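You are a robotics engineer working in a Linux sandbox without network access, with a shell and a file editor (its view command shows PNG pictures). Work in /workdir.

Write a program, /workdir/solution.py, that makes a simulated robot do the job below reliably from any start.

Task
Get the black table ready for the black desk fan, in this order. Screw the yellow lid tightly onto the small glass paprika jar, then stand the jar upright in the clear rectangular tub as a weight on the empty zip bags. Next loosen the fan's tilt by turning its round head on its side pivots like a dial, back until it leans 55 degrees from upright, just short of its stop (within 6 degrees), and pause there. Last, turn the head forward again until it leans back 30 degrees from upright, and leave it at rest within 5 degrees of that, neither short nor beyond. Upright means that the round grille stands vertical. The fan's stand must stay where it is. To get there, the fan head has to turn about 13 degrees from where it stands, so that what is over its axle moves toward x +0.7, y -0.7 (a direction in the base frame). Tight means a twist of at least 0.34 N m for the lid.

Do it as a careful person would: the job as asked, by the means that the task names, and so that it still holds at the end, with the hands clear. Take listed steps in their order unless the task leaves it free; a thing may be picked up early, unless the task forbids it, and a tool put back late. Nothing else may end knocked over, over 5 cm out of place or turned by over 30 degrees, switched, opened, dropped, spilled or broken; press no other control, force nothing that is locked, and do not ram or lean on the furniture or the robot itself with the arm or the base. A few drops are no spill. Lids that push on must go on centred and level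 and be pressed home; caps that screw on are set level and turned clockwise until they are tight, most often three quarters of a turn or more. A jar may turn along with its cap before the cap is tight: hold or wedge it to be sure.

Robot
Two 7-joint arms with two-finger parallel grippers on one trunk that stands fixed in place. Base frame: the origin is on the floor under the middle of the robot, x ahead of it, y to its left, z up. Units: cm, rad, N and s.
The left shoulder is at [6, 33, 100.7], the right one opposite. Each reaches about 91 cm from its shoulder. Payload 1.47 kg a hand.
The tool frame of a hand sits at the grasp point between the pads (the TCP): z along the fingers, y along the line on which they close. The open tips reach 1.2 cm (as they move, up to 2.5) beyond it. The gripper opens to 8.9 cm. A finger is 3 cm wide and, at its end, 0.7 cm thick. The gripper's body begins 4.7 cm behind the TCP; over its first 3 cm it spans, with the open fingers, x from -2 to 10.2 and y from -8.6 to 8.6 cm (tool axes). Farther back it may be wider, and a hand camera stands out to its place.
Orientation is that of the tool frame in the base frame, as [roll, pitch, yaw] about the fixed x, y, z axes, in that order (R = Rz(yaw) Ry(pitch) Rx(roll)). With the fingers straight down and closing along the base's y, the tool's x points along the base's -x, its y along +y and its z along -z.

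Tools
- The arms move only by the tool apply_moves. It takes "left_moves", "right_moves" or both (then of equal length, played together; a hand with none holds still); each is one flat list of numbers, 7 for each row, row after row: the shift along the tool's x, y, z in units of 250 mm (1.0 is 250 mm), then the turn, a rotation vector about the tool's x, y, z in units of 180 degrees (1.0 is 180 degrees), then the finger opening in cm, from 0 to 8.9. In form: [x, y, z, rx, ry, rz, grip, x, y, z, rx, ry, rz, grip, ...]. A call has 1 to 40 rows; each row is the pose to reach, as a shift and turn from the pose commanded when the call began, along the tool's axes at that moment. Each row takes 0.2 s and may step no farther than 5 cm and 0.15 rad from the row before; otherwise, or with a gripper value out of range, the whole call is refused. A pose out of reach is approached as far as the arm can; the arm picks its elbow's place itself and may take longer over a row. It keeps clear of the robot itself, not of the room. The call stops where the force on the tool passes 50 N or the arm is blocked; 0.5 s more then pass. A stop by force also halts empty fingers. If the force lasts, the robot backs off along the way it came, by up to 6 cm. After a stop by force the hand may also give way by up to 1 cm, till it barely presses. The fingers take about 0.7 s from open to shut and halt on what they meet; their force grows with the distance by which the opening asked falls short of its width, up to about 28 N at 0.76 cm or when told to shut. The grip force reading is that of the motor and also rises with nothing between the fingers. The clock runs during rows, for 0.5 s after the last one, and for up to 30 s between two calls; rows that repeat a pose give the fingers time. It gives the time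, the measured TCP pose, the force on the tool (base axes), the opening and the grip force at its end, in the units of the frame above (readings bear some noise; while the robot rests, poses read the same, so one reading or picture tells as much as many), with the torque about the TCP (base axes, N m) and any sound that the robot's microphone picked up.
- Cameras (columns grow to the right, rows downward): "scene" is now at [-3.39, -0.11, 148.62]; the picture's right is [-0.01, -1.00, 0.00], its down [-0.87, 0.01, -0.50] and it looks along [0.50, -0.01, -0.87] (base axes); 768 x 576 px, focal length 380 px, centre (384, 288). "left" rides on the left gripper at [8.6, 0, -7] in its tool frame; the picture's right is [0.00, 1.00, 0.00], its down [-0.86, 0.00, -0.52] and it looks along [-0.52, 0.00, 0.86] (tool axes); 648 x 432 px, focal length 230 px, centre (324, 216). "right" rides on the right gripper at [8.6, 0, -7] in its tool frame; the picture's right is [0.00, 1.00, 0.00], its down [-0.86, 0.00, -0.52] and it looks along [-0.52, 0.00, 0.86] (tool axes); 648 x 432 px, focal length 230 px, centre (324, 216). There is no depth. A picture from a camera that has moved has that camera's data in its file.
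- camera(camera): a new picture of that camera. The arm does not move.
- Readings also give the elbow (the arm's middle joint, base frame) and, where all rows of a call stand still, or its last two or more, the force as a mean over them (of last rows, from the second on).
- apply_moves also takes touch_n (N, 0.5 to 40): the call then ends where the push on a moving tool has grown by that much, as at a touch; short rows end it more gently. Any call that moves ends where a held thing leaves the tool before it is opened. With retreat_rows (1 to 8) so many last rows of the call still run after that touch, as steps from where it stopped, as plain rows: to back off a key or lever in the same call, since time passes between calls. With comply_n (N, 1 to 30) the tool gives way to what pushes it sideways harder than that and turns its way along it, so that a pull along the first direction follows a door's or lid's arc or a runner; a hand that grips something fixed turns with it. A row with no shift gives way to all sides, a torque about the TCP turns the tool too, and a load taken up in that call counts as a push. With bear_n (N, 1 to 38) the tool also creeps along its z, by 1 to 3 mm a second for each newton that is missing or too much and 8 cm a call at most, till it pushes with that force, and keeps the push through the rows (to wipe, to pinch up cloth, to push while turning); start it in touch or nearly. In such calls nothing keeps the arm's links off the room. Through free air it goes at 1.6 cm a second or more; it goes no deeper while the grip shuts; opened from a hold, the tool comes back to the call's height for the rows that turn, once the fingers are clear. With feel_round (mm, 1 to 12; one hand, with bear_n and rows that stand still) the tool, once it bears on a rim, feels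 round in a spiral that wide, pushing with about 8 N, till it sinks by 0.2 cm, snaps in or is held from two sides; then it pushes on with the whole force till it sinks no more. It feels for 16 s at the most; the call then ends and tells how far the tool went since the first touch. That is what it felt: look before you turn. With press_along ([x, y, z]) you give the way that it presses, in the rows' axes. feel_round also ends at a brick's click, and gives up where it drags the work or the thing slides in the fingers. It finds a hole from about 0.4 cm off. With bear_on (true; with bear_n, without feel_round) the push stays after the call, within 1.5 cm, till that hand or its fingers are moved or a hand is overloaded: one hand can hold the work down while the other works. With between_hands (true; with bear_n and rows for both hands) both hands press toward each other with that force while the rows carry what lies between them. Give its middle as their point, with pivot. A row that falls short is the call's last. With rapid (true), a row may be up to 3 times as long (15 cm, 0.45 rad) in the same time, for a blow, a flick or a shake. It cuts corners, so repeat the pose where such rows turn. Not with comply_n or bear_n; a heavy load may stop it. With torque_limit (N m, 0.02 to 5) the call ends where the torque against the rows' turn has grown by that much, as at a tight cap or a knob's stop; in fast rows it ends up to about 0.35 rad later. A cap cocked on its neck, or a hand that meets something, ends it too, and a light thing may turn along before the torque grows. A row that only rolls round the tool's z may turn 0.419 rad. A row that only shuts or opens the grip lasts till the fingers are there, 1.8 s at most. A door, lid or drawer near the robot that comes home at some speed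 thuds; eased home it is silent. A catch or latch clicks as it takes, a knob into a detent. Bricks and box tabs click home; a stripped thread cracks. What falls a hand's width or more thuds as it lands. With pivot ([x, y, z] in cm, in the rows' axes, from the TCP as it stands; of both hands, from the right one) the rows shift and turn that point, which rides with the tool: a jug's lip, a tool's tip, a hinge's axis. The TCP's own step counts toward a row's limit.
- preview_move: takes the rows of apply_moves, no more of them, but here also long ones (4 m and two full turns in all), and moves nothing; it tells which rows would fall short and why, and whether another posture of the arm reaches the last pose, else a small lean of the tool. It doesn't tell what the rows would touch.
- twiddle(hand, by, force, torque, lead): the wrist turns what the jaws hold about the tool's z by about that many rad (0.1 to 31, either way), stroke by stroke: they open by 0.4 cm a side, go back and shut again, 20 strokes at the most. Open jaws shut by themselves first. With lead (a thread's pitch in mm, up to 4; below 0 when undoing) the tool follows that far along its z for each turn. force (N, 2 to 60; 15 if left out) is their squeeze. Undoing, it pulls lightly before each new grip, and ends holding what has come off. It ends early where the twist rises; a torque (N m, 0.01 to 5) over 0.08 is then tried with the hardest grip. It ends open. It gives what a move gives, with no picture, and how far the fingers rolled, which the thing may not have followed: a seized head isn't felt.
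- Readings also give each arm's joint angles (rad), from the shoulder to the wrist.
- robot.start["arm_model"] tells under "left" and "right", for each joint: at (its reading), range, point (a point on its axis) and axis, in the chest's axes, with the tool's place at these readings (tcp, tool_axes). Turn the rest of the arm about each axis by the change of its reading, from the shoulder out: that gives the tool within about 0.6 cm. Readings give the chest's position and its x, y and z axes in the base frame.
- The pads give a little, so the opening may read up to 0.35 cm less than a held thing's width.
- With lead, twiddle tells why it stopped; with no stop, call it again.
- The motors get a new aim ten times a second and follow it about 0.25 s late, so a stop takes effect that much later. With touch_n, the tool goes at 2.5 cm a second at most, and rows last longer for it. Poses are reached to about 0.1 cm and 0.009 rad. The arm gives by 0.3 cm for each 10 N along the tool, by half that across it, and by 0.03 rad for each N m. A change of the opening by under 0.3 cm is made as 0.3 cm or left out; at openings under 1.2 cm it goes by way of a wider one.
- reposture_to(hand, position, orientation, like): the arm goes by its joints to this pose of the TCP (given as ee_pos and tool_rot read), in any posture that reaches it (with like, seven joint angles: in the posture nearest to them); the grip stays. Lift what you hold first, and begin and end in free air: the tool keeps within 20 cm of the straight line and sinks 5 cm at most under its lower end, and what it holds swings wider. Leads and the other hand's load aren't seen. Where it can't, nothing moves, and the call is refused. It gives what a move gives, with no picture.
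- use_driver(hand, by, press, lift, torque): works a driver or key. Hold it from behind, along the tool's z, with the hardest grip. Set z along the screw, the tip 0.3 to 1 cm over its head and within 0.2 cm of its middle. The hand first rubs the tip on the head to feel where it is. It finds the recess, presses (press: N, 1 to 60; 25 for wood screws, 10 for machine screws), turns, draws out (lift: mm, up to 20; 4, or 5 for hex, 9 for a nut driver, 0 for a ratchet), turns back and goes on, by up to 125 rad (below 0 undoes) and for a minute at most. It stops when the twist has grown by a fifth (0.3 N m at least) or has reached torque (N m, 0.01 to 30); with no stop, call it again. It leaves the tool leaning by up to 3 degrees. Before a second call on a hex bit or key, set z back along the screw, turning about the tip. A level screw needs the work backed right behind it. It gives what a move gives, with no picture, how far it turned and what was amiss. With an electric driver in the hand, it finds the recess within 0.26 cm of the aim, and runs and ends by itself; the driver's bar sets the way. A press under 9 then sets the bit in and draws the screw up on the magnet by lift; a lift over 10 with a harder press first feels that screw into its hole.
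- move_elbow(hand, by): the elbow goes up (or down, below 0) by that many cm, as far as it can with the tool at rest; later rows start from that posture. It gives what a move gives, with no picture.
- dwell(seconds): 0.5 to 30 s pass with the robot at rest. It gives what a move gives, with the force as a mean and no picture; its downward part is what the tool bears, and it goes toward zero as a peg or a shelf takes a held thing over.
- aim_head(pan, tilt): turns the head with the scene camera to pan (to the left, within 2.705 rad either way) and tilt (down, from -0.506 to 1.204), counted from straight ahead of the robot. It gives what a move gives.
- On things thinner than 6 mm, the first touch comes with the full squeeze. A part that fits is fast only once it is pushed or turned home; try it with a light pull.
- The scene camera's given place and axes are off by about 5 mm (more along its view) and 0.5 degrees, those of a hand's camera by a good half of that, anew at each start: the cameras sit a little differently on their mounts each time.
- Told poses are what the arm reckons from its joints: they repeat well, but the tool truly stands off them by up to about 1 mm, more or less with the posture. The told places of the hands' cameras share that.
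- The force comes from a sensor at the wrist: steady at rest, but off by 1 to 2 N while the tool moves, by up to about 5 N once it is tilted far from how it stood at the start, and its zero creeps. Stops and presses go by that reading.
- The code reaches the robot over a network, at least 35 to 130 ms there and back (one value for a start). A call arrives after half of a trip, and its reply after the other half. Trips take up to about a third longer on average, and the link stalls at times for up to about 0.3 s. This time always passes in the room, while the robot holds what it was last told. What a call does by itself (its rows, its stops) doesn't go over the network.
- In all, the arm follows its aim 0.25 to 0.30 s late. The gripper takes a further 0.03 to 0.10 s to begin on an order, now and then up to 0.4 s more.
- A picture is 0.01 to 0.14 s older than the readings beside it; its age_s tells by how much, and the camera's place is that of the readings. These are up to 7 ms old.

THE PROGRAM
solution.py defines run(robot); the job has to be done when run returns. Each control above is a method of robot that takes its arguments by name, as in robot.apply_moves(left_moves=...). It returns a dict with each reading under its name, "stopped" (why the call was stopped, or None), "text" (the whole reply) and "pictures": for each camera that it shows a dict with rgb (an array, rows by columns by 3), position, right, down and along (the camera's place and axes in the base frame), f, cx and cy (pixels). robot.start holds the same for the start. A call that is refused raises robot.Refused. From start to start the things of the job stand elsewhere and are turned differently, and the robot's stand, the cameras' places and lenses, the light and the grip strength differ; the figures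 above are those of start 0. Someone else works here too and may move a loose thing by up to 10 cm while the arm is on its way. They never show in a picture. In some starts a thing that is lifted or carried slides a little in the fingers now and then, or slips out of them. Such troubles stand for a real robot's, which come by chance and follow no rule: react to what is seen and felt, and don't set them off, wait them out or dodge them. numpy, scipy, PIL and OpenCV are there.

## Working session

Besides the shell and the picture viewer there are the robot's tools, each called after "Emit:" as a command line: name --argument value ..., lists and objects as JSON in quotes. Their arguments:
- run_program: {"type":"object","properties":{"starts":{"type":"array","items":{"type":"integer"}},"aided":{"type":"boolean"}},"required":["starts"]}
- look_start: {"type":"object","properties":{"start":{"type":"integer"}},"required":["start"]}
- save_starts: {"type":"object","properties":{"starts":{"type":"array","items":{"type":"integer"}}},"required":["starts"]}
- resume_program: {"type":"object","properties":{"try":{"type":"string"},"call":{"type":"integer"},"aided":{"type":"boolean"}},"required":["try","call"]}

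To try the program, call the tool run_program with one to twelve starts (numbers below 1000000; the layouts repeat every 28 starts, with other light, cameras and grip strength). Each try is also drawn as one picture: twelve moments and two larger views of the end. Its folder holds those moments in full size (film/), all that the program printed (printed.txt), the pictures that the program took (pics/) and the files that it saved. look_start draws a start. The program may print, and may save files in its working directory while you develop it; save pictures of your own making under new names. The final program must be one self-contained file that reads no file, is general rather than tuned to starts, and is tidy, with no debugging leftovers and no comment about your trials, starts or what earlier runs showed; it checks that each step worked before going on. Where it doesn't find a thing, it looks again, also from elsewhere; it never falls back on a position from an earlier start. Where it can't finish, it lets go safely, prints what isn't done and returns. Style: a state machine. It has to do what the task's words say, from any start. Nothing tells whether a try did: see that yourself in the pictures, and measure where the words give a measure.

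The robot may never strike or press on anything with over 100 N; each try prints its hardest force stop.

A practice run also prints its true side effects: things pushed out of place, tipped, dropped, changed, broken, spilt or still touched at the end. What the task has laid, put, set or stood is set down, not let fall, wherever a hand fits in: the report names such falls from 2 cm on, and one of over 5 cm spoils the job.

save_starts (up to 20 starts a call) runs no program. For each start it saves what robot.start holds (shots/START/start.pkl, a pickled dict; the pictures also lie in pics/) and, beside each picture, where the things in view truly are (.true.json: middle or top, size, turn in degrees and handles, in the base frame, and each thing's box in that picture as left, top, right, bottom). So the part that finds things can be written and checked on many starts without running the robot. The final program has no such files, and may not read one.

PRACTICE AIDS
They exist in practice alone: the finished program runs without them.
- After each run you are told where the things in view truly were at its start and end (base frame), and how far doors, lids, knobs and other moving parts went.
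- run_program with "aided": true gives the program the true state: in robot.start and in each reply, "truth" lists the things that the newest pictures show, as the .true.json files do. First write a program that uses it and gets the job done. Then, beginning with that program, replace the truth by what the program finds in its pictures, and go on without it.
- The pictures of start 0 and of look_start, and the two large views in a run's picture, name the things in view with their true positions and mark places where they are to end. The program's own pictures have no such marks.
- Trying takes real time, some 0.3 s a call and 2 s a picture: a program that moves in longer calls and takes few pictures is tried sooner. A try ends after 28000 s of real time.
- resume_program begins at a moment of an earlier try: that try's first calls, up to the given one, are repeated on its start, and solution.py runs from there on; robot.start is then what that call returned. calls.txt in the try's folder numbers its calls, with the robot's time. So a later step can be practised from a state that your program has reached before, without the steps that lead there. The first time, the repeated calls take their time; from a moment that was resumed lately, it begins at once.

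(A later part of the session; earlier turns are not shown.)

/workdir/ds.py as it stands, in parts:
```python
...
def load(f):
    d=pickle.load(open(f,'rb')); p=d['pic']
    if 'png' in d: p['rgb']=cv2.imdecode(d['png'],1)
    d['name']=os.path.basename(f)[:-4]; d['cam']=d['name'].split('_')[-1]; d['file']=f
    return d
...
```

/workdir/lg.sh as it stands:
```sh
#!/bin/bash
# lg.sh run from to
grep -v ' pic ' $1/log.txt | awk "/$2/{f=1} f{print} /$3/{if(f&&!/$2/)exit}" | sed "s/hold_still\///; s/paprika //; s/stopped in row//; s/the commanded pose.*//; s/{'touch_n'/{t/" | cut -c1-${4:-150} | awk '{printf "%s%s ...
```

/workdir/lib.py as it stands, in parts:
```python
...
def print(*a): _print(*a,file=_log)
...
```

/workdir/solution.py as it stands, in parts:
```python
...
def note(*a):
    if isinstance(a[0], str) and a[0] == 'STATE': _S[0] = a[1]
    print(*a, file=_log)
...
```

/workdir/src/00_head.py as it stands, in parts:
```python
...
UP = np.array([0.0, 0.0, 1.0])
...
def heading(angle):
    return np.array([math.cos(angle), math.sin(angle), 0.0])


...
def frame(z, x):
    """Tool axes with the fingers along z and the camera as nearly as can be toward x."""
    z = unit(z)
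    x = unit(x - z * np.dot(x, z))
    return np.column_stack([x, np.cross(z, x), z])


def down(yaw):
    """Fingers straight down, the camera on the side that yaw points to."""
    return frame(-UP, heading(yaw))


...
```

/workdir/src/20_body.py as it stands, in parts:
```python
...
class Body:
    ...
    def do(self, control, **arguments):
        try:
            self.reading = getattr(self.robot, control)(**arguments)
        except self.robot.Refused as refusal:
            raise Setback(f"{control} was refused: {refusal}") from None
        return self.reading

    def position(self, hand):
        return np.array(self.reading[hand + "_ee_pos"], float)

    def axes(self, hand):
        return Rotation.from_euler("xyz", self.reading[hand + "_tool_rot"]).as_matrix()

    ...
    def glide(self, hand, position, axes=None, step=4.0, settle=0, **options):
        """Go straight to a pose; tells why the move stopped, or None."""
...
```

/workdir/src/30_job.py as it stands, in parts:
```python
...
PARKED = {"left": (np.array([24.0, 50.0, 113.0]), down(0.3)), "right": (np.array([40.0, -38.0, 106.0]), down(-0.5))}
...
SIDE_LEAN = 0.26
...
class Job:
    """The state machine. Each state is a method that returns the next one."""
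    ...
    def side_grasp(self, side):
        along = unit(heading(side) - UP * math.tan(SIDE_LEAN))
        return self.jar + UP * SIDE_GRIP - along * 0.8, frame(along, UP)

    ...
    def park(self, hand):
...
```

View /workdir/v/a.png

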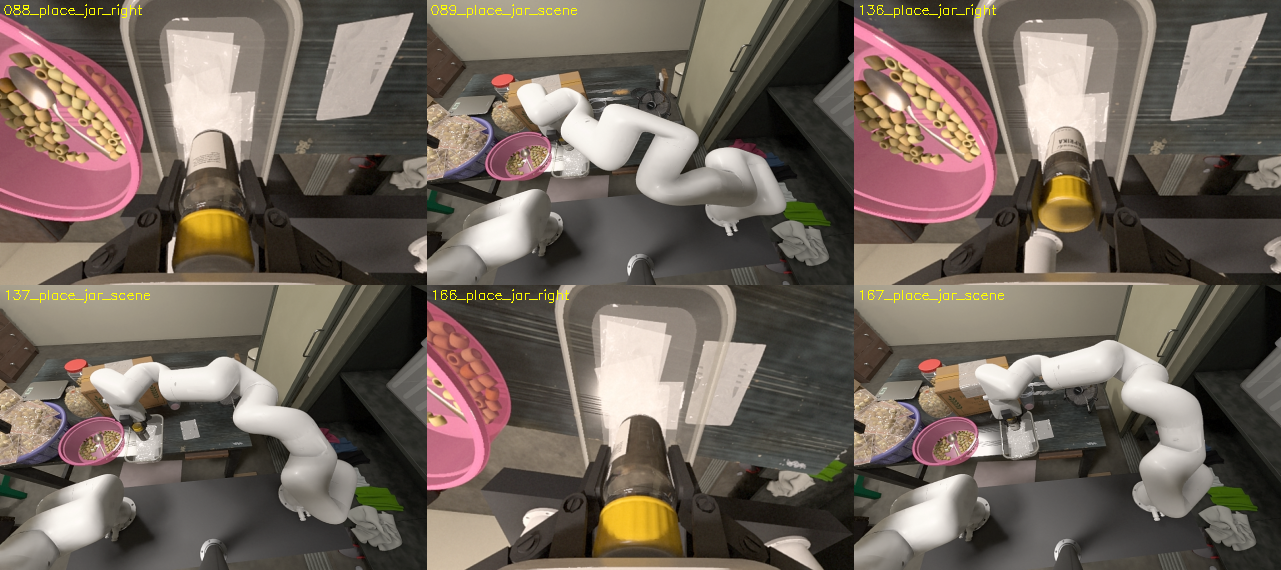

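```bash
cd /workdir && for s in 17 4 5; do echo == $s; ./lg.sh runs/015_start$s 'STATE pick_jar' 'STATE check_fan' 170 | head -16; done; echo; ./lg.sh runs/016_start45 'STATE pick_lid' 'STATE recover' 170 | head -16
```

```text
== 17

STATE pick_jar
87 move/pick_jar r [55.99, 0.2, 93.14] yaw -0.50 F [-0.4, -0.1, 0.1] Mz 0.0 w 6.48 
89 move/pick_jar r [56.01, 0.32, 85.91] yaw -0.50 F [-0.2, -0.1, 0.2] Mz 0.01 w 6.48 
91 pick_jar r {t: 4} [55.93, 0.3, 82.02] yaw -0.50 F [-0.6, 0.2, 0.1] Mz 0.0 w 6.48 STOP 2 (right hand): the force on the tool changed by as much as was asked; 
92 set_grip r [55.96, 0.29, 82.05] yaw -0.50 F [-0.6, -0.2, 0.1] Mz 0.0 w 3.84 | T lid [56.1, 0.2, 81.5] 0 100.0 | T jar [56.0, 0.2, 77.0] 0 119.0
94 move/pick_jar r [56.01, 0.17, 86.99] yaw -0.50 F [-0.3, -0.1, -1.5] Mz 0.01 w 3.84 | T lid [56.1, 0.1, 86.4] 0 100.0 | T jar [56.1, 0.0, 82.0] 0 119.0 | T lid [56.1, 0.1, 86.5] 0 100.0
STATE place_jar
96 move/place_jar r [42.17, 13.63, 87.06] yaw -0.07 F [-0.6, -0.1, -2.0] Mz 0.01 w 3.84 | T lid [42.3, 13.6, 86.5] 0 125.0 | T jar [42.3, 13.6, 82.0] 0 143.0 | T clear tub [37.0, 22.0, 75.2] 0 -77.0
97 move/place_jar r [42.16, 13.65, 87.11] yaw -0.07 F [-0.4, 0.1, -1.3] Mz 0.01 w 3.84 | T jar [42.3, 13.6, 82.1] 0 143.0 | T clear tub [37.0, 22.1, 75.2] 0 -77.0
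98 move/place_jar r [42.16, 13.65, 87.11] yaw -0.07 F [-0.3, 0.0, -1.4] Mz 0.0 w 3.84 
SETBACK the right hand does not reach [40.2 15.6 87. ]
99 _run_code/_run_module_as_main r {'seconds': 2} [42.16, 13.65, 87.11] yaw -0.07 F [-0.4, 0.0, -1.4] Mz 0.0 w 3.84 
103 set_grip l [41.96, 21.97, 106.99] yaw 1.50 F [-0.2, -0.2, -0.1] Mz 0.01 w 6.99 
104 set_grip r [42.16, 13.65, 87.11] yaw -0.07 F [-0.3, 0.0, 0.1] Mz 0.0 w 7.05 | T lid [42.3, 13.7, 81.5] 0 126.0 | T jar [42.3, 13.7, 77.0] 0 145.0
105 rise r [42.16, 13.65, 87.1] yaw -0.07 F [-0.4, 0.0, 0.1] Mz 0.01 w 7.05 
== 4

STATE pick_jar
87 move/pick_jar r [55.91, -4.95, 92.97] yaw -0.50 F [0.0, 0.0, 0.0] Mz 0.0 w 6.48 
89 move/pick_jar r [56.02, -4.98, 86.01] yaw -0.50 F [-0.2, 0.1, 0.0] Mz 0.01 w 6.48 
91 pick_jar r {t: 4} [56.02, -4.98, 81.8] yaw -0.50 F [-0.2, 0.4, 0.1] Mz 0.01 w 6.48 STOP 2 (right hand): the force on the tool changed by as much as was asked; 
92 set_grip r [55.99, -4.98, 81.82] yaw -0.50 F [-0.1, 0.1, 0.1] Mz 0.01 w 3.84 | T lid [56.0, -4.9, 81.5] 0 68.0
94 move/pick_jar r [55.93, -4.98, 87.07] yaw -0.50 F [0.0, 0.3, -1.5] Mz 0.0 w 3.84 | T lid [55.9, -5.0, 86.7] 0 68.0 | T jar [55.9, -5.0, 82.2] 0 138.0
STATE place_jar
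96 move/place_jar r [40.94, 13.74, 86.9] yaw -0.03 F [0.0, 0.2, -1.7] Mz 0.0 w 3.84 | T lid [40.9, 13.7, 86.5] 1 95.0 | T jar [41.0, 13.7, 82.1] 1 165.0 | T clear tub [34.5, 21.8, 75.2] 0 -77.0
97 move/place_jar r [40.96, 13.71, 86.9] yaw -0.03 F [-0.4, 0.4, -1.5] Mz 0.0 w 3.84 | T jar [41.0, 13.7, 82.1] 0 165.0
98 move/place_jar r [40.97, 13.71, 86.9] yaw -0.03 F [-0.1, 0.3, -1.4] Mz 0.0 w 3.84 
SETBACK the right hand does not reach [39.5 15.6 87. ]
99 _run_code/_run_module_as_main r {'seconds': 2} [40.97, 13.71, 86.9] yaw -0.03 F [0.0, 0.4, -1.7] Mz 0.0 w 3.84 
103 set_grip l [42.03, 22.0, 106.98] yaw 1.50 F [-0.1, -0.1, 0.2] Mz 0.02 w 6.96 
104 set_grip r [40.97, 13.71, 86.91] yaw -0.03 F [-0.2, 0.2, 0.0] Mz 0.0 w 6.96 | T lid [41.0, 13.7, 81.5] 0 98.0 | T jar [41.0, 13.7, 77.0] 0 168.0
105 rise r [40.96, 13.71, 86.89] yaw -0.03 F [-0.1, 0.3, 0.0] Mz 0.0 w 6.96 
== 5

STATE pick_jar
88 move/pick_jar r [48.53, -23.21, 93.0] yaw -0.50 F [0.1, -0.2, 0.2] Mz 0.0 w 6.5 
90 move/pick_jar r [48.42, -23.29, 85.99] yaw -0.50 F [0.2, 0.1, 0.2] Mz -0.01 w 6.5 
92 pick_jar r {t: 4} [48.51, -23.27, 78.58] yaw -0.50 F [0.3, -0.1, 0.4] Mz 0.01 w 6.5 
93 set_grip r [48.52, -23.27, 78.61] yaw -0.50 F [0.2, -0.1, 0.4] Mz 0.0 w 4.26 | T lid [48.5, -23.3, 81.5] 0 -99.0 | T jar [48.5, -23.3, 77.0] 0 -37.0
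95 move/pick_jar r [48.43, -23.29, 86.97] yaw -0.50 F [0.1, -0.2, -1.2] Mz 0.0 w 4.26 | T lid [48.4, -23.3, 89.9] 0 -99.0 | T jar [48.5, -23.3, 85.4] 0 -37.0 | T lid [48.5, -23.3, 89.9] 0 -99.0
STATE place_jar
97 move/place_jar r [43.66, 14.06, 86.95] yaw -0.06 F [0.0, -0.4, -1.3] Mz 0.0 w 4.14 | T lid [43.8, 14.1, 89.8] 0 -81.0 | T jar [43.8, 14.1, 85.3] 0 -18.0
98 move/place_jar r [43.62, 14.03, 87.0] yaw -0.06 F [0.2, -0.2, -1.4] Mz -0.01 w 4.14 | T lid [43.8, 14.0, 89.8] 0 -81.0 | T jar [43.8, 14.0, 85.4] 0 -18.0
99 move/place_jar r [43.62, 14.03, 87.0] yaw -0.06 F [0.1, -0.1, -1.3] Mz 0.0 w 4.14 
SETBACK the right hand does not reach [43. 17. 87.]
100 _run_code/_run_module_as_main r {'seconds': 2} [43.63, 14.03, 87.0] yaw -0.06 F [0.2, -0.1, -1.4] Mz 0.0 w 4.14 
104 set_grip l [41.99, 22.0, 106.97] yaw 1.50 F [0.0, -0.3, 0.1] Mz 0.01 w 6.95 
105 set_grip r [43.64, 14.06, 87.02] yaw -0.06 F [0.1, -0.2, 0.1] Mz 0.0 w 6.99 | T lid [47.2, 10.1, 80.4] 45 -86.0 | T jar [45.3, 12.6, 77.2] 45 -6.0 | T clear tub [43.1, 16.5, 75.2] 0 -92.0
106 rise r [43.64, 14.06, 87.01] yaw -0.06 F [0.2, -0.1, 0.0] Mz -0.01 w 6.99 


STATE pick_lid
lid yaw -0.4999999999999978 3.9997032227346687
17 move/pick_lid r [39.94, -17.91, 89.9] yaw -2.40 F [-0.2, 0.3, 0.1] Mz 0.01 w 5.98 
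19 move/pick_lid r [40.01, -18.01, 89.96] yaw 1.40 F [-0.3, -0.1, -0.2] Mz 0.0 w 5.98 
21 move/pick_lid r [39.98, -17.99, 90.07] yaw -0.50 F [0.0, -0.2, -0.2] Mz 0.01 w 5.98 
23 move/pick_lid r [39.99, -18.01, 89.95] yaw -0.50 F [0.4, 0.2, 0.0] Mz 0.0 w 5.98 
24 move/pick_lid r [40.03, -17.98, 80.03] yaw -0.50 F [-0.1, 0.3, 0.1] Mz 0.01 w 5.98 
26 pick_lid r {t: 4} [39.98, -18.05, 74.61] yaw -0.50 F [0.0, -0.2, 0.1] Mz -0.01 w 5.98 
28 set_grip r [39.97, -18.03, 74.62] yaw -0.50 F [0.1, -0.2, 0.0] Mz -0.01 w 3.91 
30 move/pick_lid r [39.97, -17.98, 92.04] yaw -0.50 F [-0.1, 0.3, -0.1] Mz 0.01 w 3.91 | T lid [40.0, -18.0, 90.3] 0 -90.0
STATE hold_jar
side 0.46893851588951285 1.0499999999999998 2.1084571333227724
31 move/hold_jar r [54.22, -14.3, 93.5] yaw -0.02 F [-0.3, -0.3, 0.2] Mz 0.01 w 0.0 STOP 5 (right hand): the held thing left the tool; | T lid [57.7, -13.3, 72.9] 0 -108.0
SETBACK the right hand was stopped: 5 (right hand): the held thing left the tool; 
32 _run_code/_run_module_as_main r {'seconds': 2} [54.2, -14.28, 93.52] yaw -0.01 F [-0.4, -0.1, -0.2] Mz 0.01 w 0.0 
```

```bash
cd /workdir && python clr.py | grep -v '^   ' | cut -c1-150; python - <<'E'
import pickle
s=pickle.load(open('/workdir/shots/0/start.pkl','rb'))
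m=s['arm_model']['left']
print({k:(v if k!='joints' else None) for k,v in m.items()} if isinstance(m,dict) else type(m))
js=m['joints'] if 'joints' in m else m
for j in js: print(j)
E
```

```text
0 [0. 0.] jar [ 44.4 -13.2] tub [41. 12.] (np.float64(-0.18), np.float64(0.7), 3.0) lid room 3.4 jar room 5.2
1 [-5.  0.] jar [ 43.1 -11.5] tub [40. 16.] (np.float64(-0.33), np.float64(0.55), 3.0) lid room 4.0 jar room 4.0
2 [-0. 10.] jar [ 46.3 -10.6] tub [40. 16.] (np.float64(-0.27), np.float64(0.55), 3.0) lid room 0.7 jar room 3.1
3 [-0.  5.] jar [ 47.1 -16.3] tub [40. 16.] (np.float64(0.12), np.float64(1.0), np.float64(2.8)) lid room 0.7 jar room 3.6
4 [-0.  0.] jar [56.  -5.1] tub [40. 16.] (np.float64(0.3), np.float64(0.95), np.float64(-0.5)) lid room 4.5 jar room 1.1
5 [-0.  5.] jar [ 48.6 -23.2] tub [43. 12.] (np.float64(-0.47), np.float64(0.45), np.float64(0.7)) lid room 3.1 jar room 1.9
6 [0. 5.] jar [37.2 -9.2] tub [39. 16.] (np.float64(-0.38), np.float64(0.55), 3.0) lid room 2.7 jar room 10.5
7 [-5.  0.] jar [ 42.1 -27.1] tub [39. 16.] (np.float64(-0.53), np.float64(0.5), np.float64(1.6)) lid room 1.7 jar room 3.2
8 [-0. 10.] jar [36.3 -6.2] tub [40. 16.] (np.float64(-0.36), np.float64(0.55), 3.0) lid room 1.2 jar room 10.3
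9 [-5.  0.] jar [ 43.4 -28.3] tub [39. 16.] (np.float64(-0.47), np.float64(0.55), np.float64(0.9)) lid room 3.0 jar room 1.7
10 [-0.  5.] jar [ 37.8 -23.7] tub [40. 16.] (np.float64(-0.51), np.float64(0.55), 3.0) lid room 0.7 jar room 6.4
11 [-0.  0.] jar [ 39.9 -16.7] tub [40. 16.] (np.float64(-0.42), np.float64(0.55), 3.0) lid room 0.7 jar room 7.1
12 [-0.  5.] jar [ 40.6 -10.5] tub [41. 10.] (np.float64(-0.35), np.float64(0.55), 3.0) lid room 1.1 jar room 7.1
13 [-0.  5.] jar [ 37.3 -25.7] tub [40. 16.] (np.float64(-0.53), np.float64(0.55), 3.0) lid room 1.7 jar room 6.9
14 [5. 5.] jar [ 46.3 -10.9] tub [41. 12.] (np.float64(-0.28), np.float64(0.55), 3.0) lid room 0.9 jar room 6.4
15 [-0. 10.] jar [39.5 -2.4] tub [40. 16.] (np.float64(-0.26), np.float64(0.55), 3.0) lid room 3.3 jar room 9.9
16 [ 0. 10.] jar [ 47.2 -18.4] tub [39. 16.] (np.float64(-0.45), np.float64(0.45), np.float64(1.4)) lid room 2.5 jar room 3.5
17 [-0.  5.] jar [56.1  0.1] tub [40. 11.] (np.float64(0.47), np.float64(1.05), np.float64(-0.1)) lid room 4.9 jar room 0.6
18 [-0.  0.] jar [ 42.5 -16.7] tub [40. 16.] (np.float64(-0.39), np.float64(0.55), 3.0) lid room 0.7 jar room 5.2
19 [5. 5.] jar [ 51.2 -22.3] tub [40. 16.] (np.float64(-0.24), np.float64(0.65), np.float64(2.2)) lid room 1.2 jar room 3.4
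20 [-5. 10.] jar [ 32.1 -19.4] tub [41. 11.] (np.float64(-0.56), np.float64(0.55), 3.0) lid room 0.8 jar room 7.5
21 [-5. 10.] jar [ 36.5 -19.2] tub [40. 16.] (np.float64(-0.49), np.float64(0.55), 3.0) lid room 0.7 jar room 3.3
22 [-0.  5.] jar [ 48.7 -17. ] tub [40. 16.] (np.float64(0.14), np.float64(1.0), np.float64(1.7)) lid room 1.1 jar room 3.1
23 [5. 5.] jar [ 42.  -24.9] tub [39. 16.] (np.float64(-0.46), np.float64(0.55), 3.0) lid room 1.1 jar room 7.4
24 [5. 0.] jar [ 40.6 -10.8] tub [41. 11.] (np.float64(0.1), np.float64(1.0), 3.0) lid room 4.4 jar room 4.6
25 [5. 0.] jar [ 47.3 -16.3] tub [40. 16.] (np.float64(-0.32), np.float64(0.55), 3.0) lid room 0.8 jar room 5.5
26 [-0.  5.] jar [ 34.4 -24.6] tub [42. 13.] (np.float64(-0.56), np.float64(0.55), 3.0) lid room 2.1 jar room 9.8
27 [-5.  5.] jar [ 43.1 -11.4] tub [40. 16.] (np.float64(-0.32), np.float64(0.55), 3.0) lid room 2.2 jar room 3.1
{'at': [0.57823, -0.13509, 0.13561, 1.89386, 0.01833, 1.38178, -2.43316], 'range': [[-3.05433, 3.05433], [-2.02458, 2.05949], [-3.05433, 3.05433], [-0.05236, 3.15905], [-3.05433, 3.05433], [-1.65806, 3.10669], [-3.05433, 3.05433]], 'point': [[6.0, 33.0, 0.0], [6.0, 33.0, 0.0], [2.69, 35.16, 29.03], [6.62, 31.75, 29.73], [33.16, 8.78, 30.9], [33.16, 8.78, 30.9], [38.93, 3.84, 21.2]], 'axis': [[0.0, 0.0, -1.0], [0.5466, 0.8374, 0.0], [0.1128, -0.0737, -0.9909], [0.6537, 0.7565, 0.0182], [-0.7454, 0.6395, 0.188], [0.6512, 0.7589, 0.0001], [0.0, -0.0002, 1.0]], 'slides': [False, False, False, False, False, False, False], 'tcp': [38.93, 3.84, 6.22], 'tool_axes': [[-1.0, 0.0007, 0.0], [0.0007, 1.0, 0.0002], [0.0, 0.0002, -1.0]]}
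at
range
point
axis
slides
tcp
tool_axes
```

```bash
cd /workdir && cat > ex.sh <<'E'
#!/bin/bash
cd /workdir; cat src/00_head.py src/10_vis.py src/20_body.py src/30_job.py > solution.py; echo 'def note(*a): pass' >> solution.py; cat $1 >> solution.py; python -c "import ast;ast.parse(open('solution.py').read())"
E
chmod +x ex.sh; cat > e30.py <<'E'
def q(b,h='left'): return np.round(b.reading[h+'_joint angles'],1).tolist()
def sidef(s): return frame(heading(s) - UP * math.tan(SIDE_LEAN), UP)
def preview(b,hand,poses):
    here,now=b.position(hand),b.axes(hand); m=[]
    for p,a in poses: m+=[*(now.T@(p-here)/25),*(Rotation.from_matrix(now.T@a).as_rotvec()/math.pi),7.0]
    r=b.robot.preview_move(**{hand+'_moves':[float(v) for v in m]}); return r
def run(robot):
    j=Job(robot); b=j.body; j.park('right'); j.park('left')
    first=True
    for (x,y,s) in [(48.7,-17,0.14),(48.7,-17,-0.3),(32.1,-19.4,-0.56),(56.1,0.1,0.47),(43.4,-28.3,-0.47),(39.5,-2.4,-0.26)]:
        j.jar=np.array([x,y,72.]); t0=b.reading['t']
        b.glide('right',j.jar+UP*22,down(s+0.6))
        b.opening['left']=7
        b.glide('left',np.array([36,24,106.]),down(1.0)); a=q(b)
        b.glide('left',np.array([40,16,102.]),sidef(0.5)); c=q(b)
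        p,ax=j.side_grasp(s); up=p+UP*15-ax[:,2]*10
        r=preview(b,'left',[(up,ax),(p-ax[:,2]*6,ax),(p,ax)])
        if first: print(r.keys()); first=False
        b.glide('left',up,ax)
        print((x,y,s),a,c,q(b),'err',np.round(b.position('left')-up,1),'elbow',b.reading['left_elbow'],'t',round(b.reading['t']-t0,1)); print('  ',r['text'][:500])
        b.glide('left',np.array([40,16,102.]),sidef(0.5))
        b.glide('left',np.array([36,24,106.]),down(1.0)); a=q(b)
        b.glide('left',*PARKED['left']); print('   back',a,q(b))
        j.park('left')
E
./ex.sh e30.py
```

```text
(no output)
```

Emit:
run_program --starts '[0]' --aided true

```text
start 0: the program ran to its end; ended at 148 s after 56 calls; force stops 1, the hardest at 63 N; side effects: none; picture: runs/022_start0/film.png
truly, at the start (base frame, cm): paprika jar middle [44.4, -13.2, 77.0], turned -164.0 degrees; clear tub middle [41.1, 11.7, 75.2], turned 106.0 degrees; fan head middle [62.9, -24.3, 82.2], turned to 42.0 degrees (shut 0.0, open 60.0); fan rotor middle [62.7, -24.1, 82.5], turned to -0.0 degrees (shut 0.0, open 360.0); zip bag middle [37.8, 9.3, 72.5]; zip bag middle [41.4, 10.5, 72.7]; zip bag middle [37.1, 8.8, 72.4]; zip bag middle [41.5, 11.9, 72.6]; lid middle [40.0, -23.0, 72.9], turned -90.0 degrees; zip bag middle [43.9, 13.1, 72.5]; clear cup middle [62.7, 3.6, 79.5], turned -90.0 degrees; zip bag middle [46.1, 12.0, 72.6]; zip bag middle [45.4, -3.7, 72.1]; zip bag middle [46.1, 12.4, 72.4]; box front flap middle [66.2, 25.1, 92.7], turned to -0.0 degrees (shut 0.0, open 170.0); glove pack middle [68.3, 25.3, 92.2], its own corners [[59.0, 29.7, 86.6], [61.9, 17.1, 86.6], [81.7, 21.7, 93.1], [78.7, 34.4, 93.1]], 84% lying open
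truly, at the end (base frame, cm): paprika jar middle [44.4, -13.2, 77.0], turned -164.0 degrees; clear tub middle [41.1, 11.7, 75.2], turned 106.0 degrees; fan head middle [62.9, -24.3, 82.2], turned to 42.0 degrees (shut 0.0, open 60.0); zip bag middle [45.4, -3.7, 72.1]; snack bag middle [35.4, 61.6, 92.8], turned -65.0 degrees; zip bag middle [41.4, 10.5, 72.7]; zip bag middle [37.8, 9.3, 72.5]; zip bag middle [37.1, 8.8, 72.4]; snack bag middle [41.6, 53.0, 94.4], turned 88.0 degrees; snack bag middle [35.6, 67.1, 95.6], turned -20.0 degrees; zip bag middle [41.5, 11.9, 72.6]; clear cup middle [62.7, 3.6, 79.5], turned -90.0 degrees; zip bag middle [46.1, 12.0, 72.6]; zip bag middle [43.9, 13.1, 72.5]; zip bag middle [46.1, 12.4, 72.4]; snack bag middle [32.1, 60.8, 88.3], turned 90.0 degrees
truly, parts that move: fan head turns from 0 (shut) to 60 (open) degrees: 42 at the start, 42 to 42 on the way, 42 at the end; fan rotor turns from 0 (shut) to 360 (open) degrees: -0 at the start, -0 to -0 on the way, -0 at the end; box front flap turns from 0 (shut) to 170 (open) degrees: -0 at the start, -0 to -0 on the way, -0 at the end
dict_keys(['stopped', 'text', 'every row is in reach', 'truth', 'pictures'])
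(48.7, -17, 0.14) [-0.4, -0.7, 0.5, 2.3, 0.3, 1.5, 1.0] [-0.3, -1.4, 1.3, 2.8, 0.1, 0.5, 1.3] [1.0, 0.6, 0.5, 1.8, -1.6, 1.6, 2.3] err [ 0.1 -0.1  0.1] elbow [15.31, 14.31, 121.91] t 12.9
   every row is in reach
   back [0.8, -0.6, -0.4, 2.3, -0.2, 1.4, 1.5] [0.8, -1.2, -0.6, 2.1, -0.6, 2.1, 0.5]
(48.7, -17, -0.3) [-0.4, -0.7, 0.5, 2.3, 0.3, 1.5, 1.0] [-0.3, -1.4, 1.3, 2.8, 0.1, 0.5, 1.3] [0.4, 0.3, 0.9, 2.3, -2.0, 1.2, 2.4] err [-0.  -0.  -0.1] elbow [16.49, 24.4, 127.2] t 12.4
   every row is in reach
   back [0.5, -0.6, -0.2, 2.3, -0.1, 1.4, 1.4] [0.5, -1.1, -0.5, 2.1, -0.5, 2.0, 0.3]
(32.1, -19.4, -0.56) [-0.4, -0.7, 0.5, 2.3, 0.3, 1.5, 1.0] [-0.3, -1.4, 1.3, 2.8, 0.1, 0.5, 1.3] [-0.1, -1.3, 1.7, 2.7, 0.2, -0.2, 1.3] err [ 0.  -0.1  0.1] elbow [-21.4, 23.9, 107.99] t 12.8
   every row is in reach
   back [-0.4, -0.7, 0.5, 2.3, 0.3, 1.5, 1.0] [-0.3, -0.8, -0.2, 2.2, -0.2, 1.7, -0.2]
(56.1, 0.1, 0.47) [-0.4, -0.7, 0.5, 2.3, 0.3, 1.5, 1.0] [-0.3, -1.4, 1.3, 2.8, 0.1, 0.5, 1.3] [-0.9, -1.1, 1.8, 2.0, -0.4, 0.8, 1.9] err [ 0.  -0.   0.1] elbow [-5.2, 8.71, 113.71] t 11.4
   every row is in reach
   back [0.1, -0.6, 0.2, 2.3, 0.1, 1.4, 1.2] [0.2, -0.9, -0.5, 2.2, -0.4, 1.8, 0.1]
(43.4, -28.3, -0.47) [-0.4, -0.7, 0.5, 2.3, 0.3, 1.5, 1.0] [-0.3, -1.4, 1.3, 2.8, 0.1, 0.5, 1.3] [0.5, 0.5, 0.9, 2.1, -2.1, 1.2, 2.3] err [-0.1  0.  -0. ] elbow [18.81, 20.49, 124.52] t 14.3
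   every row is in reach
   back [0.5, -0.6, -0.1, 2.3, -0.1, 1.4, 1.4] [0.5, -1.1, -0.5, 2.1, -0.5, 1.9, 0.3]
(39.5, -2.4, -0.26) [-0.4, -0.7, 0.5, 2.3, 0.3, 1.5, 1.0] [-0.3, -1.4, 1.3, 2.8, 0.1, 0.5, 1.3] [-0.0, -1.2, 1.3, 2.8, -1.1, 0.1, 2.4] err [-0.  -0.  -0.1] elbow [-20.71, 27.9, 112.81] t 13.5
   every row is in reach
   back [0.4, -0.6, -0.1, 2.3, -0.0, 1.4, 1.3] [0.4, -1.0, -0.5, 2.2, -0.5, 1.9, 0.3]
```

```bash
cd /workdir && head -5 e30.py > e31.py && cat >> e31.py <<'E'
def run(robot):
    j=Job(robot); b=j.body; b.opening={'left':7.0,'right':0}; j.jar=np.array([48.7,-17,72.])
    print(q(b,'right'),b.reading['right_elbow'],q(b))
    for s,back,up in [(0.14,10,15),(0.14,7,10),(0.14,6,8),(0.0,10,15),(-0.15,10,15),(-0.3,10,15)]:
        p,ax=j.side_grasp(s); u=p+UP*up-ax[:,2]*back
        r=preview(b,'left',[(u,ax),(p-ax[:,2]*6,ax),(p,ax)]); print(s,back,up,r['every row is in reach'],r['text'][:600])
E
./ex.sh e31.py; python - <<'E'
import cv2
i=cv2.imread('/workdir/runs/022_start0/film.png'); cv2.imwrite('/workdir/v/a.png',i[:600])
E
```

```text
(no output)
```

Emit:
resume_program --try "021_start78" --call 34

```text
start 78: the program crashed; ended at 67 s after 0 calls; force stops 0; side effects: seasoning/cap is still touched; picture: runs/023_start78/film.png
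truly, at the start (base frame, cm): paprika jar middle [48.7, -17.0, 77.0], turned -100.0 degrees; clear tub middle [39.5, 20.6, 75.2], turned -89.0 degrees; fan head middle [62.9, -19.3, 82.2], turned to 42.0 degrees (shut 0.0, open 60.0); fan rotor middle [62.7, -19.1, 82.5], turned to -0.0 degrees (shut 0.0, open 360.0); clear cup middle [62.7, 8.6, 79.5], turned -90.0 degrees; lid middle [40.0, -18.0, 72.9], turned -90.0 degrees; zip bag middle [45.4, 1.3, 72.1]; box front flap middle [66.2, 30.1, 92.7], turned to -0.0 degrees (shut 0.0, open 170.0); desk fan middle [65.7, -22.1, 77.7], turned -136.0 degrees; glove pack middle [68.3, 30.3, 92.2], its own corners [[59.0, 34.7, 86.6], [61.9, 22.1, 86.6], [81.7, 26.7, 93.1], [78.7, 39.4, 93.1]], 84% lying open; zip bag middle [39.0, 20.5, 72.6]; zip bag middle [43.2, 22.1, 72.5]; zip bag middle [44.0, 22.4, 72.4]; zip bag middle [39.5, 21.8, 72.7]; zip bag middle [36.4, 20.0, 72.5]
truly, at the end (base frame, cm): paprika jar middle [48.7, -17.0, 77.0], turned -100.0 degrees; clear tub middle [39.5, 20.6, 75.2], turned -89.0 degrees; fan head middle [62.9, -19.3, 82.2], turned to 42.0 degrees (shut 0.0, open 60.0); lid middle [48.7, -16.9, 88.3], turned 156.0 degrees; fan rotor middle [62.7, -19.1, 82.5], turned to -0.0 degrees (shut 0.0, open 360.0); desk fan middle [65.7, -22.1, 77.7], turned -136.0 degrees; zip bag middle [45.4, 1.3, 72.1]; fan switch middle [72.5, -23.1, 74.7], slid to 0.0 (shut 0.0, open 1.4); zip bag middle [39.0, 20.5, 72.6]; zip bag middle [39.5, 21.8, 72.7]; zip bag middle [36.4, 20.0, 72.5]; zip bag middle [43.2, 22.1, 72.5]; zip bag middle [34.5, 21.6, 72.6]; zip bag middle [44.0, 22.4, 72.4]; zip bag middle [34.4, 21.2, 72.4]; clear cup middle [62.7, 8.6, 79.5], turned -90.0 degrees
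truly, parts that move: fan head turns from 0 (shut) to 60 (open) degrees: 42 at the start, 42 to 42 on the way, 42 at the end; fan rotor turns from 0 (shut) to 360 (open) degrees: -0 at the start, -0 to -0 on the way, -0 at the end; box front flap turns from 0 (shut) to 170 (open) degrees: -0 at the start, -0 to -0 on the way, -0 at the end; fan switch slides from 0 (shut) to 14 (open) mm: 0 at the start, 0 to 0 on the way, 0 at the end
[-0.9, 0.2, 1.3, 2.2, -0.2, 0.9, -0.2] [13.49, -34.59, 129.47] [0.9, -0.7, 0.0, 2.9, -1.7, 0.9, 2.2]
Traceback (most recent call last):
  File "solution.py", line 982, in run
    r=preview(b,'left',[(u,ax),(p-ax[:,2]*6,ax),(p,ax)]); print(s,back,up,r['every row is in reach'],r['text'][:600])
                                                                          ~^^^^^^^^^^^^^^^^^^^^^^^^^
TypeError: 'NoneType' object is not subscriptable
```

View /workdir/v/a.png

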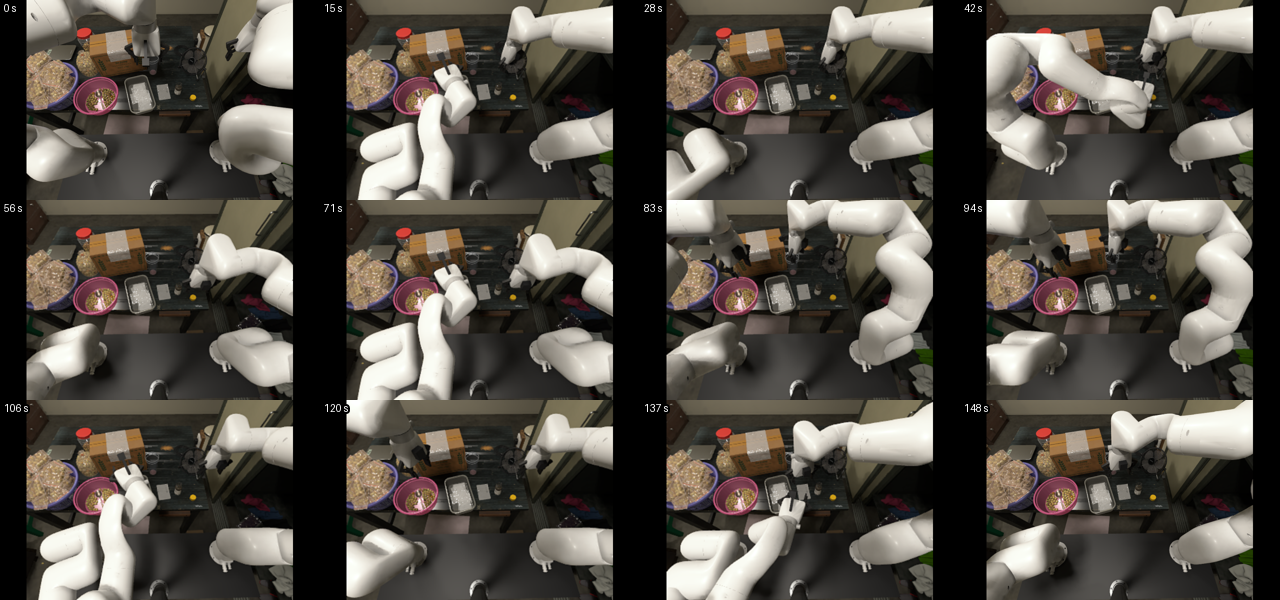

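```bash
cd /workdir && head -6 e30.py > eh.py && cat eh.py > e31.py && cat >> e31.py <<'E'
def run(robot):
    j=Job(robot); b=j.body; b.opening={'left':7.0,'right':0}; j.jar=np.array([48.7,-17,72.])
    print(q(b,'right'),b.reading['right_elbow'],q(b))
    for s,back,up in [(0.14,10,15),(0.14,7,10),(0.14,6,8),(0.0,10,15),(-0.15,10,15),(-0.3,10,15)]:
        p,ax=j.side_grasp(s); u=p+UP*up-ax[:,2]*back
        r=preview(b,'left',[(u,ax),(p-ax[:,2]*6,ax),(p,ax)]); print(s,back,up,[k for k in r if k not in('text','truth','pictures')],r['text'][:600])
E
./ex.sh e31.py
```

```text
(no output)
```

Emit:
resume_program --try "021_start78" --call 34

```text
start 78: the program ran to its end; ended at 68 s after 6 calls; force stops 0; side effects: seasoning/cap is still touched; picture: runs/024_start78/film.png
truly, at the start (base frame, cm): paprika jar middle [48.7, -17.0, 77.0], turned -100.0 degrees; clear tub middle [39.5, 20.6, 75.2], turned -89.0 degrees; fan head middle [62.9, -19.3, 82.2], turned to 42.0 degrees (shut 0.0, open 60.0); fan rotor middle [62.7, -19.1, 82.5], turned to -0.0 degrees (shut 0.0, open 360.0); clear cup middle [62.7, 8.6, 79.5], turned -90.0 degrees; lid middle [40.0, -18.0, 72.9], turned -90.0 degrees; zip bag middle [45.4, 1.3, 72.1]; box front flap middle [66.2, 30.1, 92.7], turned to -0.0 degrees (shut 0.0, open 170.0); desk fan middle [65.7, -22.1, 77.7], turned -136.0 degrees; glove pack middle [68.3, 30.3, 92.2], its own corners [[59.0, 34.7, 86.6], [61.9, 22.1, 86.6], [81.7, 26.7, 93.1], [78.7, 39.4, 93.1]], 84% lying open; zip bag middle [39.0, 20.5, 72.6]; zip bag middle [43.2, 22.1, 72.5]; zip bag middle [44.0, 22.4, 72.4]; zip bag middle [39.5, 21.8, 72.7]; zip bag middle [36.4, 20.0, 72.5]
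truly, at the end (base frame, cm): paprika jar middle [48.7, -17.0, 77.0], turned -100.0 degrees; clear tub middle [39.5, 20.6, 75.2], turned -89.0 degrees; fan head middle [62.9, -19.3, 82.2], turned to 42.0 degrees (shut 0.0, open 60.0); lid middle [48.7, -16.9, 88.2], turned 156.0 degrees; fan rotor middle [62.7, -19.1, 82.5], turned to -0.0 degrees (shut 0.0, open 360.0); desk fan middle [65.7, -22.1, 77.7], turned -136.0 degrees; zip bag middle [45.4, 1.3, 72.1]; fan switch middle [72.5, -23.1, 74.7], slid to 0.0 (shut 0.0, open 1.4); zip bag middle [39.0, 20.5, 72.6]; zip bag middle [39.5, 21.8, 72.7]; zip bag middle [36.4, 20.0, 72.5]; zip bag middle [43.2, 22.1, 72.5]; zip bag middle [34.5, 21.6, 72.6]; zip bag middle [44.0, 22.4, 72.4]; zip bag middle [34.4, 21.2, 72.4]; clear cup middle [62.7, 8.6, 79.5], turned -90.0 degrees
truly, parts that move: fan head turns from 0 (shut) to 60 (open) degrees: 42 at the start, 42 to 42 on the way, 42 at the end; fan rotor turns from 0 (shut) to 360 (open) degrees: -0 at the start, -0 to -0 on the way, -0 at the end; box front flap turns from 0 (shut) to 170 (open) degrees: -0 at the start, -0 to -0 on the way, -0 at the end; fan switch slides from 0 (shut) to 14 (open) mm: 0 at the start, 0 to 0 on the way, 0 at the end
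[-0.9, 0.2, 1.3, 2.2, -0.2, 0.9, -0.2] [13.49, -34.59, 129.47] [0.9, -0.7, 0.0, 2.9, -1.7, 0.9, 2.2]
0.14 10 15 ['stopped', 'left hand would fall short'] left hand would fall short: row 1, 2 (row 1: the arm would meet the other arm; short by 3.4 cm and 0.0 rad; another posture of the arm reaches the last pose)
0.14 7 10 ['stopped', 'every row is in reach'] every row is in reach
0.14 6 8 ['stopped', 'every row is in reach'] every row is in reach
0.0 10 15 ['stopped', 'every row is in reach'] every row is in reach
-0.15 10 15 ['stopped', 'every row is in reach'] every row is in reach
-0.3 10 15 ['stopped', 'every row is in reach'] every row is in reach
```

```bash
cd /workdir && cat eh.py > e32.py && cat >> e32.py <<'E'
def run(robot):
    j=Job(robot); b=j.body; j.park('right'); j.park('left'); b.opening['left']=7
    def g(p,a):
        s=b.glide('left',np.array(p,float),a)
        if s: print('STOP',s[:200])
        return q(b)
    cases=[(32.1,-19.4,-0.56),(56.1,0.1,0.47),(39.5,-2.4,-0.26),(36.3,-6.2,-0.36),(40.6,-10.8,0.1),(51.2,-22.3,-0.24),(43.4,-28.3,-0.47),(34.4,-24.6,-0.56)]
    for name,via,ready,elb in [('A',((36,24,106),down(1.0)),((42,16,102),sidef(0.5)),30),
                           ('B',((45,18,106),down(0.9)),((50,16,102),sidef(0.6)),0),
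                           ('C',((45,18,106),down(0.9)),((50,16,102),sidef(0.6)),30)]:
        t0=b.reading['t']; a=g(*via); c=g(*ready); e0=b.reading['left_elbow']
        if elb: b.do('move_elbow',hand='left',by=elb)
        print(name,a,c,e0,q(b),b.reading['left_elbow'],'t',round(b.reading['t']-t0,1))
        for x,y,s in cases:
            j.jar=np.array([x,y,72.]); p,ax=j.side_grasp(s); u=p+UP*10-ax[:,2]*7.5
            r=preview(b,'left',[(u,ax),(p-ax[:,2]*6,ax),(p,ax)])
            if 'every row is in reach' not in r: print('  ',x,y,s,r['text'][:200])
        for x,y,s in cases[:3]:
            j.jar=np.array([x,y,72.]); p,ax=j.side_grasp(s); u=p+UP*14-ax[:,2]*7.5
            print('    at',x,y,g(u,ax),b.reading['left_elbow']); g(*ready)
        print('   back',g(*via),g(*PARKED['left']))
        j.park('left')
E
./ex.sh e32.py
```

```text
(no output)
```

Emit:
run_program --starts '[0]'

```text
start 0: the program ran to its end; ended at 116 s after 61 calls; force stops 0; side effects: none; picture: runs/025_start0/film.png
truly, at the start (base frame, cm): paprika jar middle [44.4, -13.2, 77.0], turned -164.0 degrees; clear tub middle [41.1, 11.7, 75.2], turned 106.0 degrees; fan head middle [62.9, -24.3, 82.2], turned to 42.0 degrees (shut 0.0, open 60.0); fan rotor middle [62.7, -24.1, 82.5], turned to -0.0 degrees (shut 0.0, open 360.0); zip bag middle [37.8, 9.3, 72.5]; zip bag middle [41.4, 10.5, 72.7]; zip bag middle [37.1, 8.8, 72.4]; zip bag middle [41.5, 11.9, 72.6]; lid middle [40.0, -23.0, 72.9], turned -90.0 degrees; zip bag middle [43.9, 13.1, 72.5]; clear cup middle [62.7, 3.6, 79.5], turned -90.0 degrees; zip bag middle [46.1, 12.0, 72.6]; zip bag middle [45.4, -3.7, 72.1]; zip bag middle [46.1, 12.4, 72.4]; box front flap middle [66.2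, 25.1, 92.7], turned to -0.0 degrees (shut 0.0, open 170.0); glove pack middle [68.3, 25.3, 92.2], its own corners [[59.0, 29.7, 86.6], [61.9, 17.1, 86.6], [81.7, 21.7, 93.1], [78.7, 34.4, 93.1]], 84% lying open
truly, at the end (base frame, cm): paprika jar middle [44.4, -13.2, 77.0], turned -164.0 degrees; clear tub middle [41.1, 11.7, 75.2], turned 106.0 degrees; fan head middle [62.9, -24.3, 82.2], turned to 42.0 degrees (shut 0.0, open 60.0); snack bag middle [35.4, 61.6, 92.8], turned -65.0 degrees; snack bag middle [41.6, 53.0, 94.4], turned 88.0 degrees; snack bag middle [35.6, 67.1, 95.6], turned -20.0 degrees; snack bag middle [32.1, 60.8, 88.3], turned 90.0 degrees; snack bag middle [41.3, 55.3, 89.5], turned -34.0 degrees; snack bag middle [37.0, 56.0, 86.3], turned 144.0 degrees; snack bag middle [46.5, 57.7, 93.1], turned -115.0 degrees; snack bag middle [35.2, 69.2, 90.5], turned -82.0 degrees; snack bag middle [49.3, 63.1, 97.0], turned 47.0 degrees; snack bag middle [40.5, 71.9, 92.4], turned 40.0 degrees; snack bag middle [34.8, 70.8, 87.0], turned -14.0 degrees; fan rotor middle [62.7, -24.1, 82.5], turned to -0.0 degrees (shut 0.0, open 360.0); snack bag middle [37.9, 58.0, 81.0], turned 40.0 degrees
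truly, parts that move: fan head turns from 0 (shut) to 60 (open) degrees: 42 at the start, 42 to 42 on the way, 42 at the end; fan rotor turns from 0 (shut) to 360 (open) degrees: -0 at the start, -0 to -0 on the way, -0 at the end; box front flap turns from 0 (shut) to 170 (open) degrees: -0 at the start, -0 to -0 on the way, -0 at the end; box back flap turns from 0 (shut) to 170 (open) degrees: -0 at the start, -0 to -0 on the way, -0 at the end
A [-0.4, -0.7, 0.5, 2.3, 0.3, 1.5, 1.0] [-0.4, -1.4, 1.3, 2.8, 0.1, 0.5, 1.3] [-17.59, 16.31, 107.81] [0.3, -0.4, 0.6, 2.6, -1.3, 1.1, 2.2] [-2.61, 32.8, 129.21] t 8.0
    at 32.1 -19.4 [0.6, 0.2, 0.9, 2.5, -2.0, 1.1, 2.6] [10.7, 24.9, 129.0]
    at 56.1 0.1 [0.5, 0.6, 0.7, 1.9, -1.6, 1.7, 2.4] [22.11, 20.1, 122.21]
    at 39.5 -2.4 [0.4, -0.2, 0.9, 2.8, -1.8, 1.0, 2.7] [1.29, 30.41, 130.0]
   back [0.5, -0.6, -0.2, 2.3, -0.1, 1.4, 1.4] [0.5, -1.1, -0.6, 2.1, -0.5, 2.0, 0.3]
B [-0.3, -0.2, 0.6, 2.0, 0.1, 1.4, 1.1] [-0.8, -1.0, 1.4, 2.5, -0.6, 0.5, 1.8] [-7.5, 12.9, 117.91] [-0.8, -1.0, 1.4, 2.5, -0.6, 0.5, 1.8] [-7.5, 12.9, 117.91] t 5.9
    at 32.1 -19.4 [-0.3, -1.4, 1.6, 2.6, -0.5, -0.3, 1.9] [-20.7, 20.7, 105.6]
    at 56.1 0.1 [-1.0, -1.1, 1.9, 2.0, -0.5, 0.7, 1.9] [-3.9, 7.71, 112.81]
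    at 39.5 -2.4 [-0.2, -1.4, 1.5, 2.9, -0.6, -0.2, 2.1] [-21.49, 23.19, 106.41]
   back [-0.3, -0.3, 0.6, 2.0, 0.1, 1.4, 1.1] [-0.3, -0.8, -0.3, 2.2, -0.2, 1.7, -0.2]
C [-0.3, -0.3, 0.6, 2.0, 0.1, 1.4, 1.1] [-0.8, -1.0, 1.4, 2.5, -0.7, 0.5, 1.9] [-7.2, 13.11, 118.51] [-0.3, -0.2, 1.1, 2.4, -1.4, 1.1, 2.3] [4.2, 27.71, 129.92] t 7.6
    at 32.1 -19.4 [-0.4, -0.4, 1.9, 2.4, -1.9, 0.7, 2.7] [-2.91, 23.41, 127.41]
    at 56.1 0.1 [0.4, 0.7, 0.9, 1.9, -1.7, 1.8, 2.4] [25.01, 21.3, 120.4]
    at 39.5 -2.4 [0.0, -0.5, 1.3, 2.7, -1.8, 0.7, 2.7] [-6.69, 28.1, 127.21]
   back [0.0, -0.2, 0.3, 2.0, 0.1, 1.4, 1.2] [-0.1, -0.8, -0.4, 2.2, -0.3, 1.8, -0.1]
```

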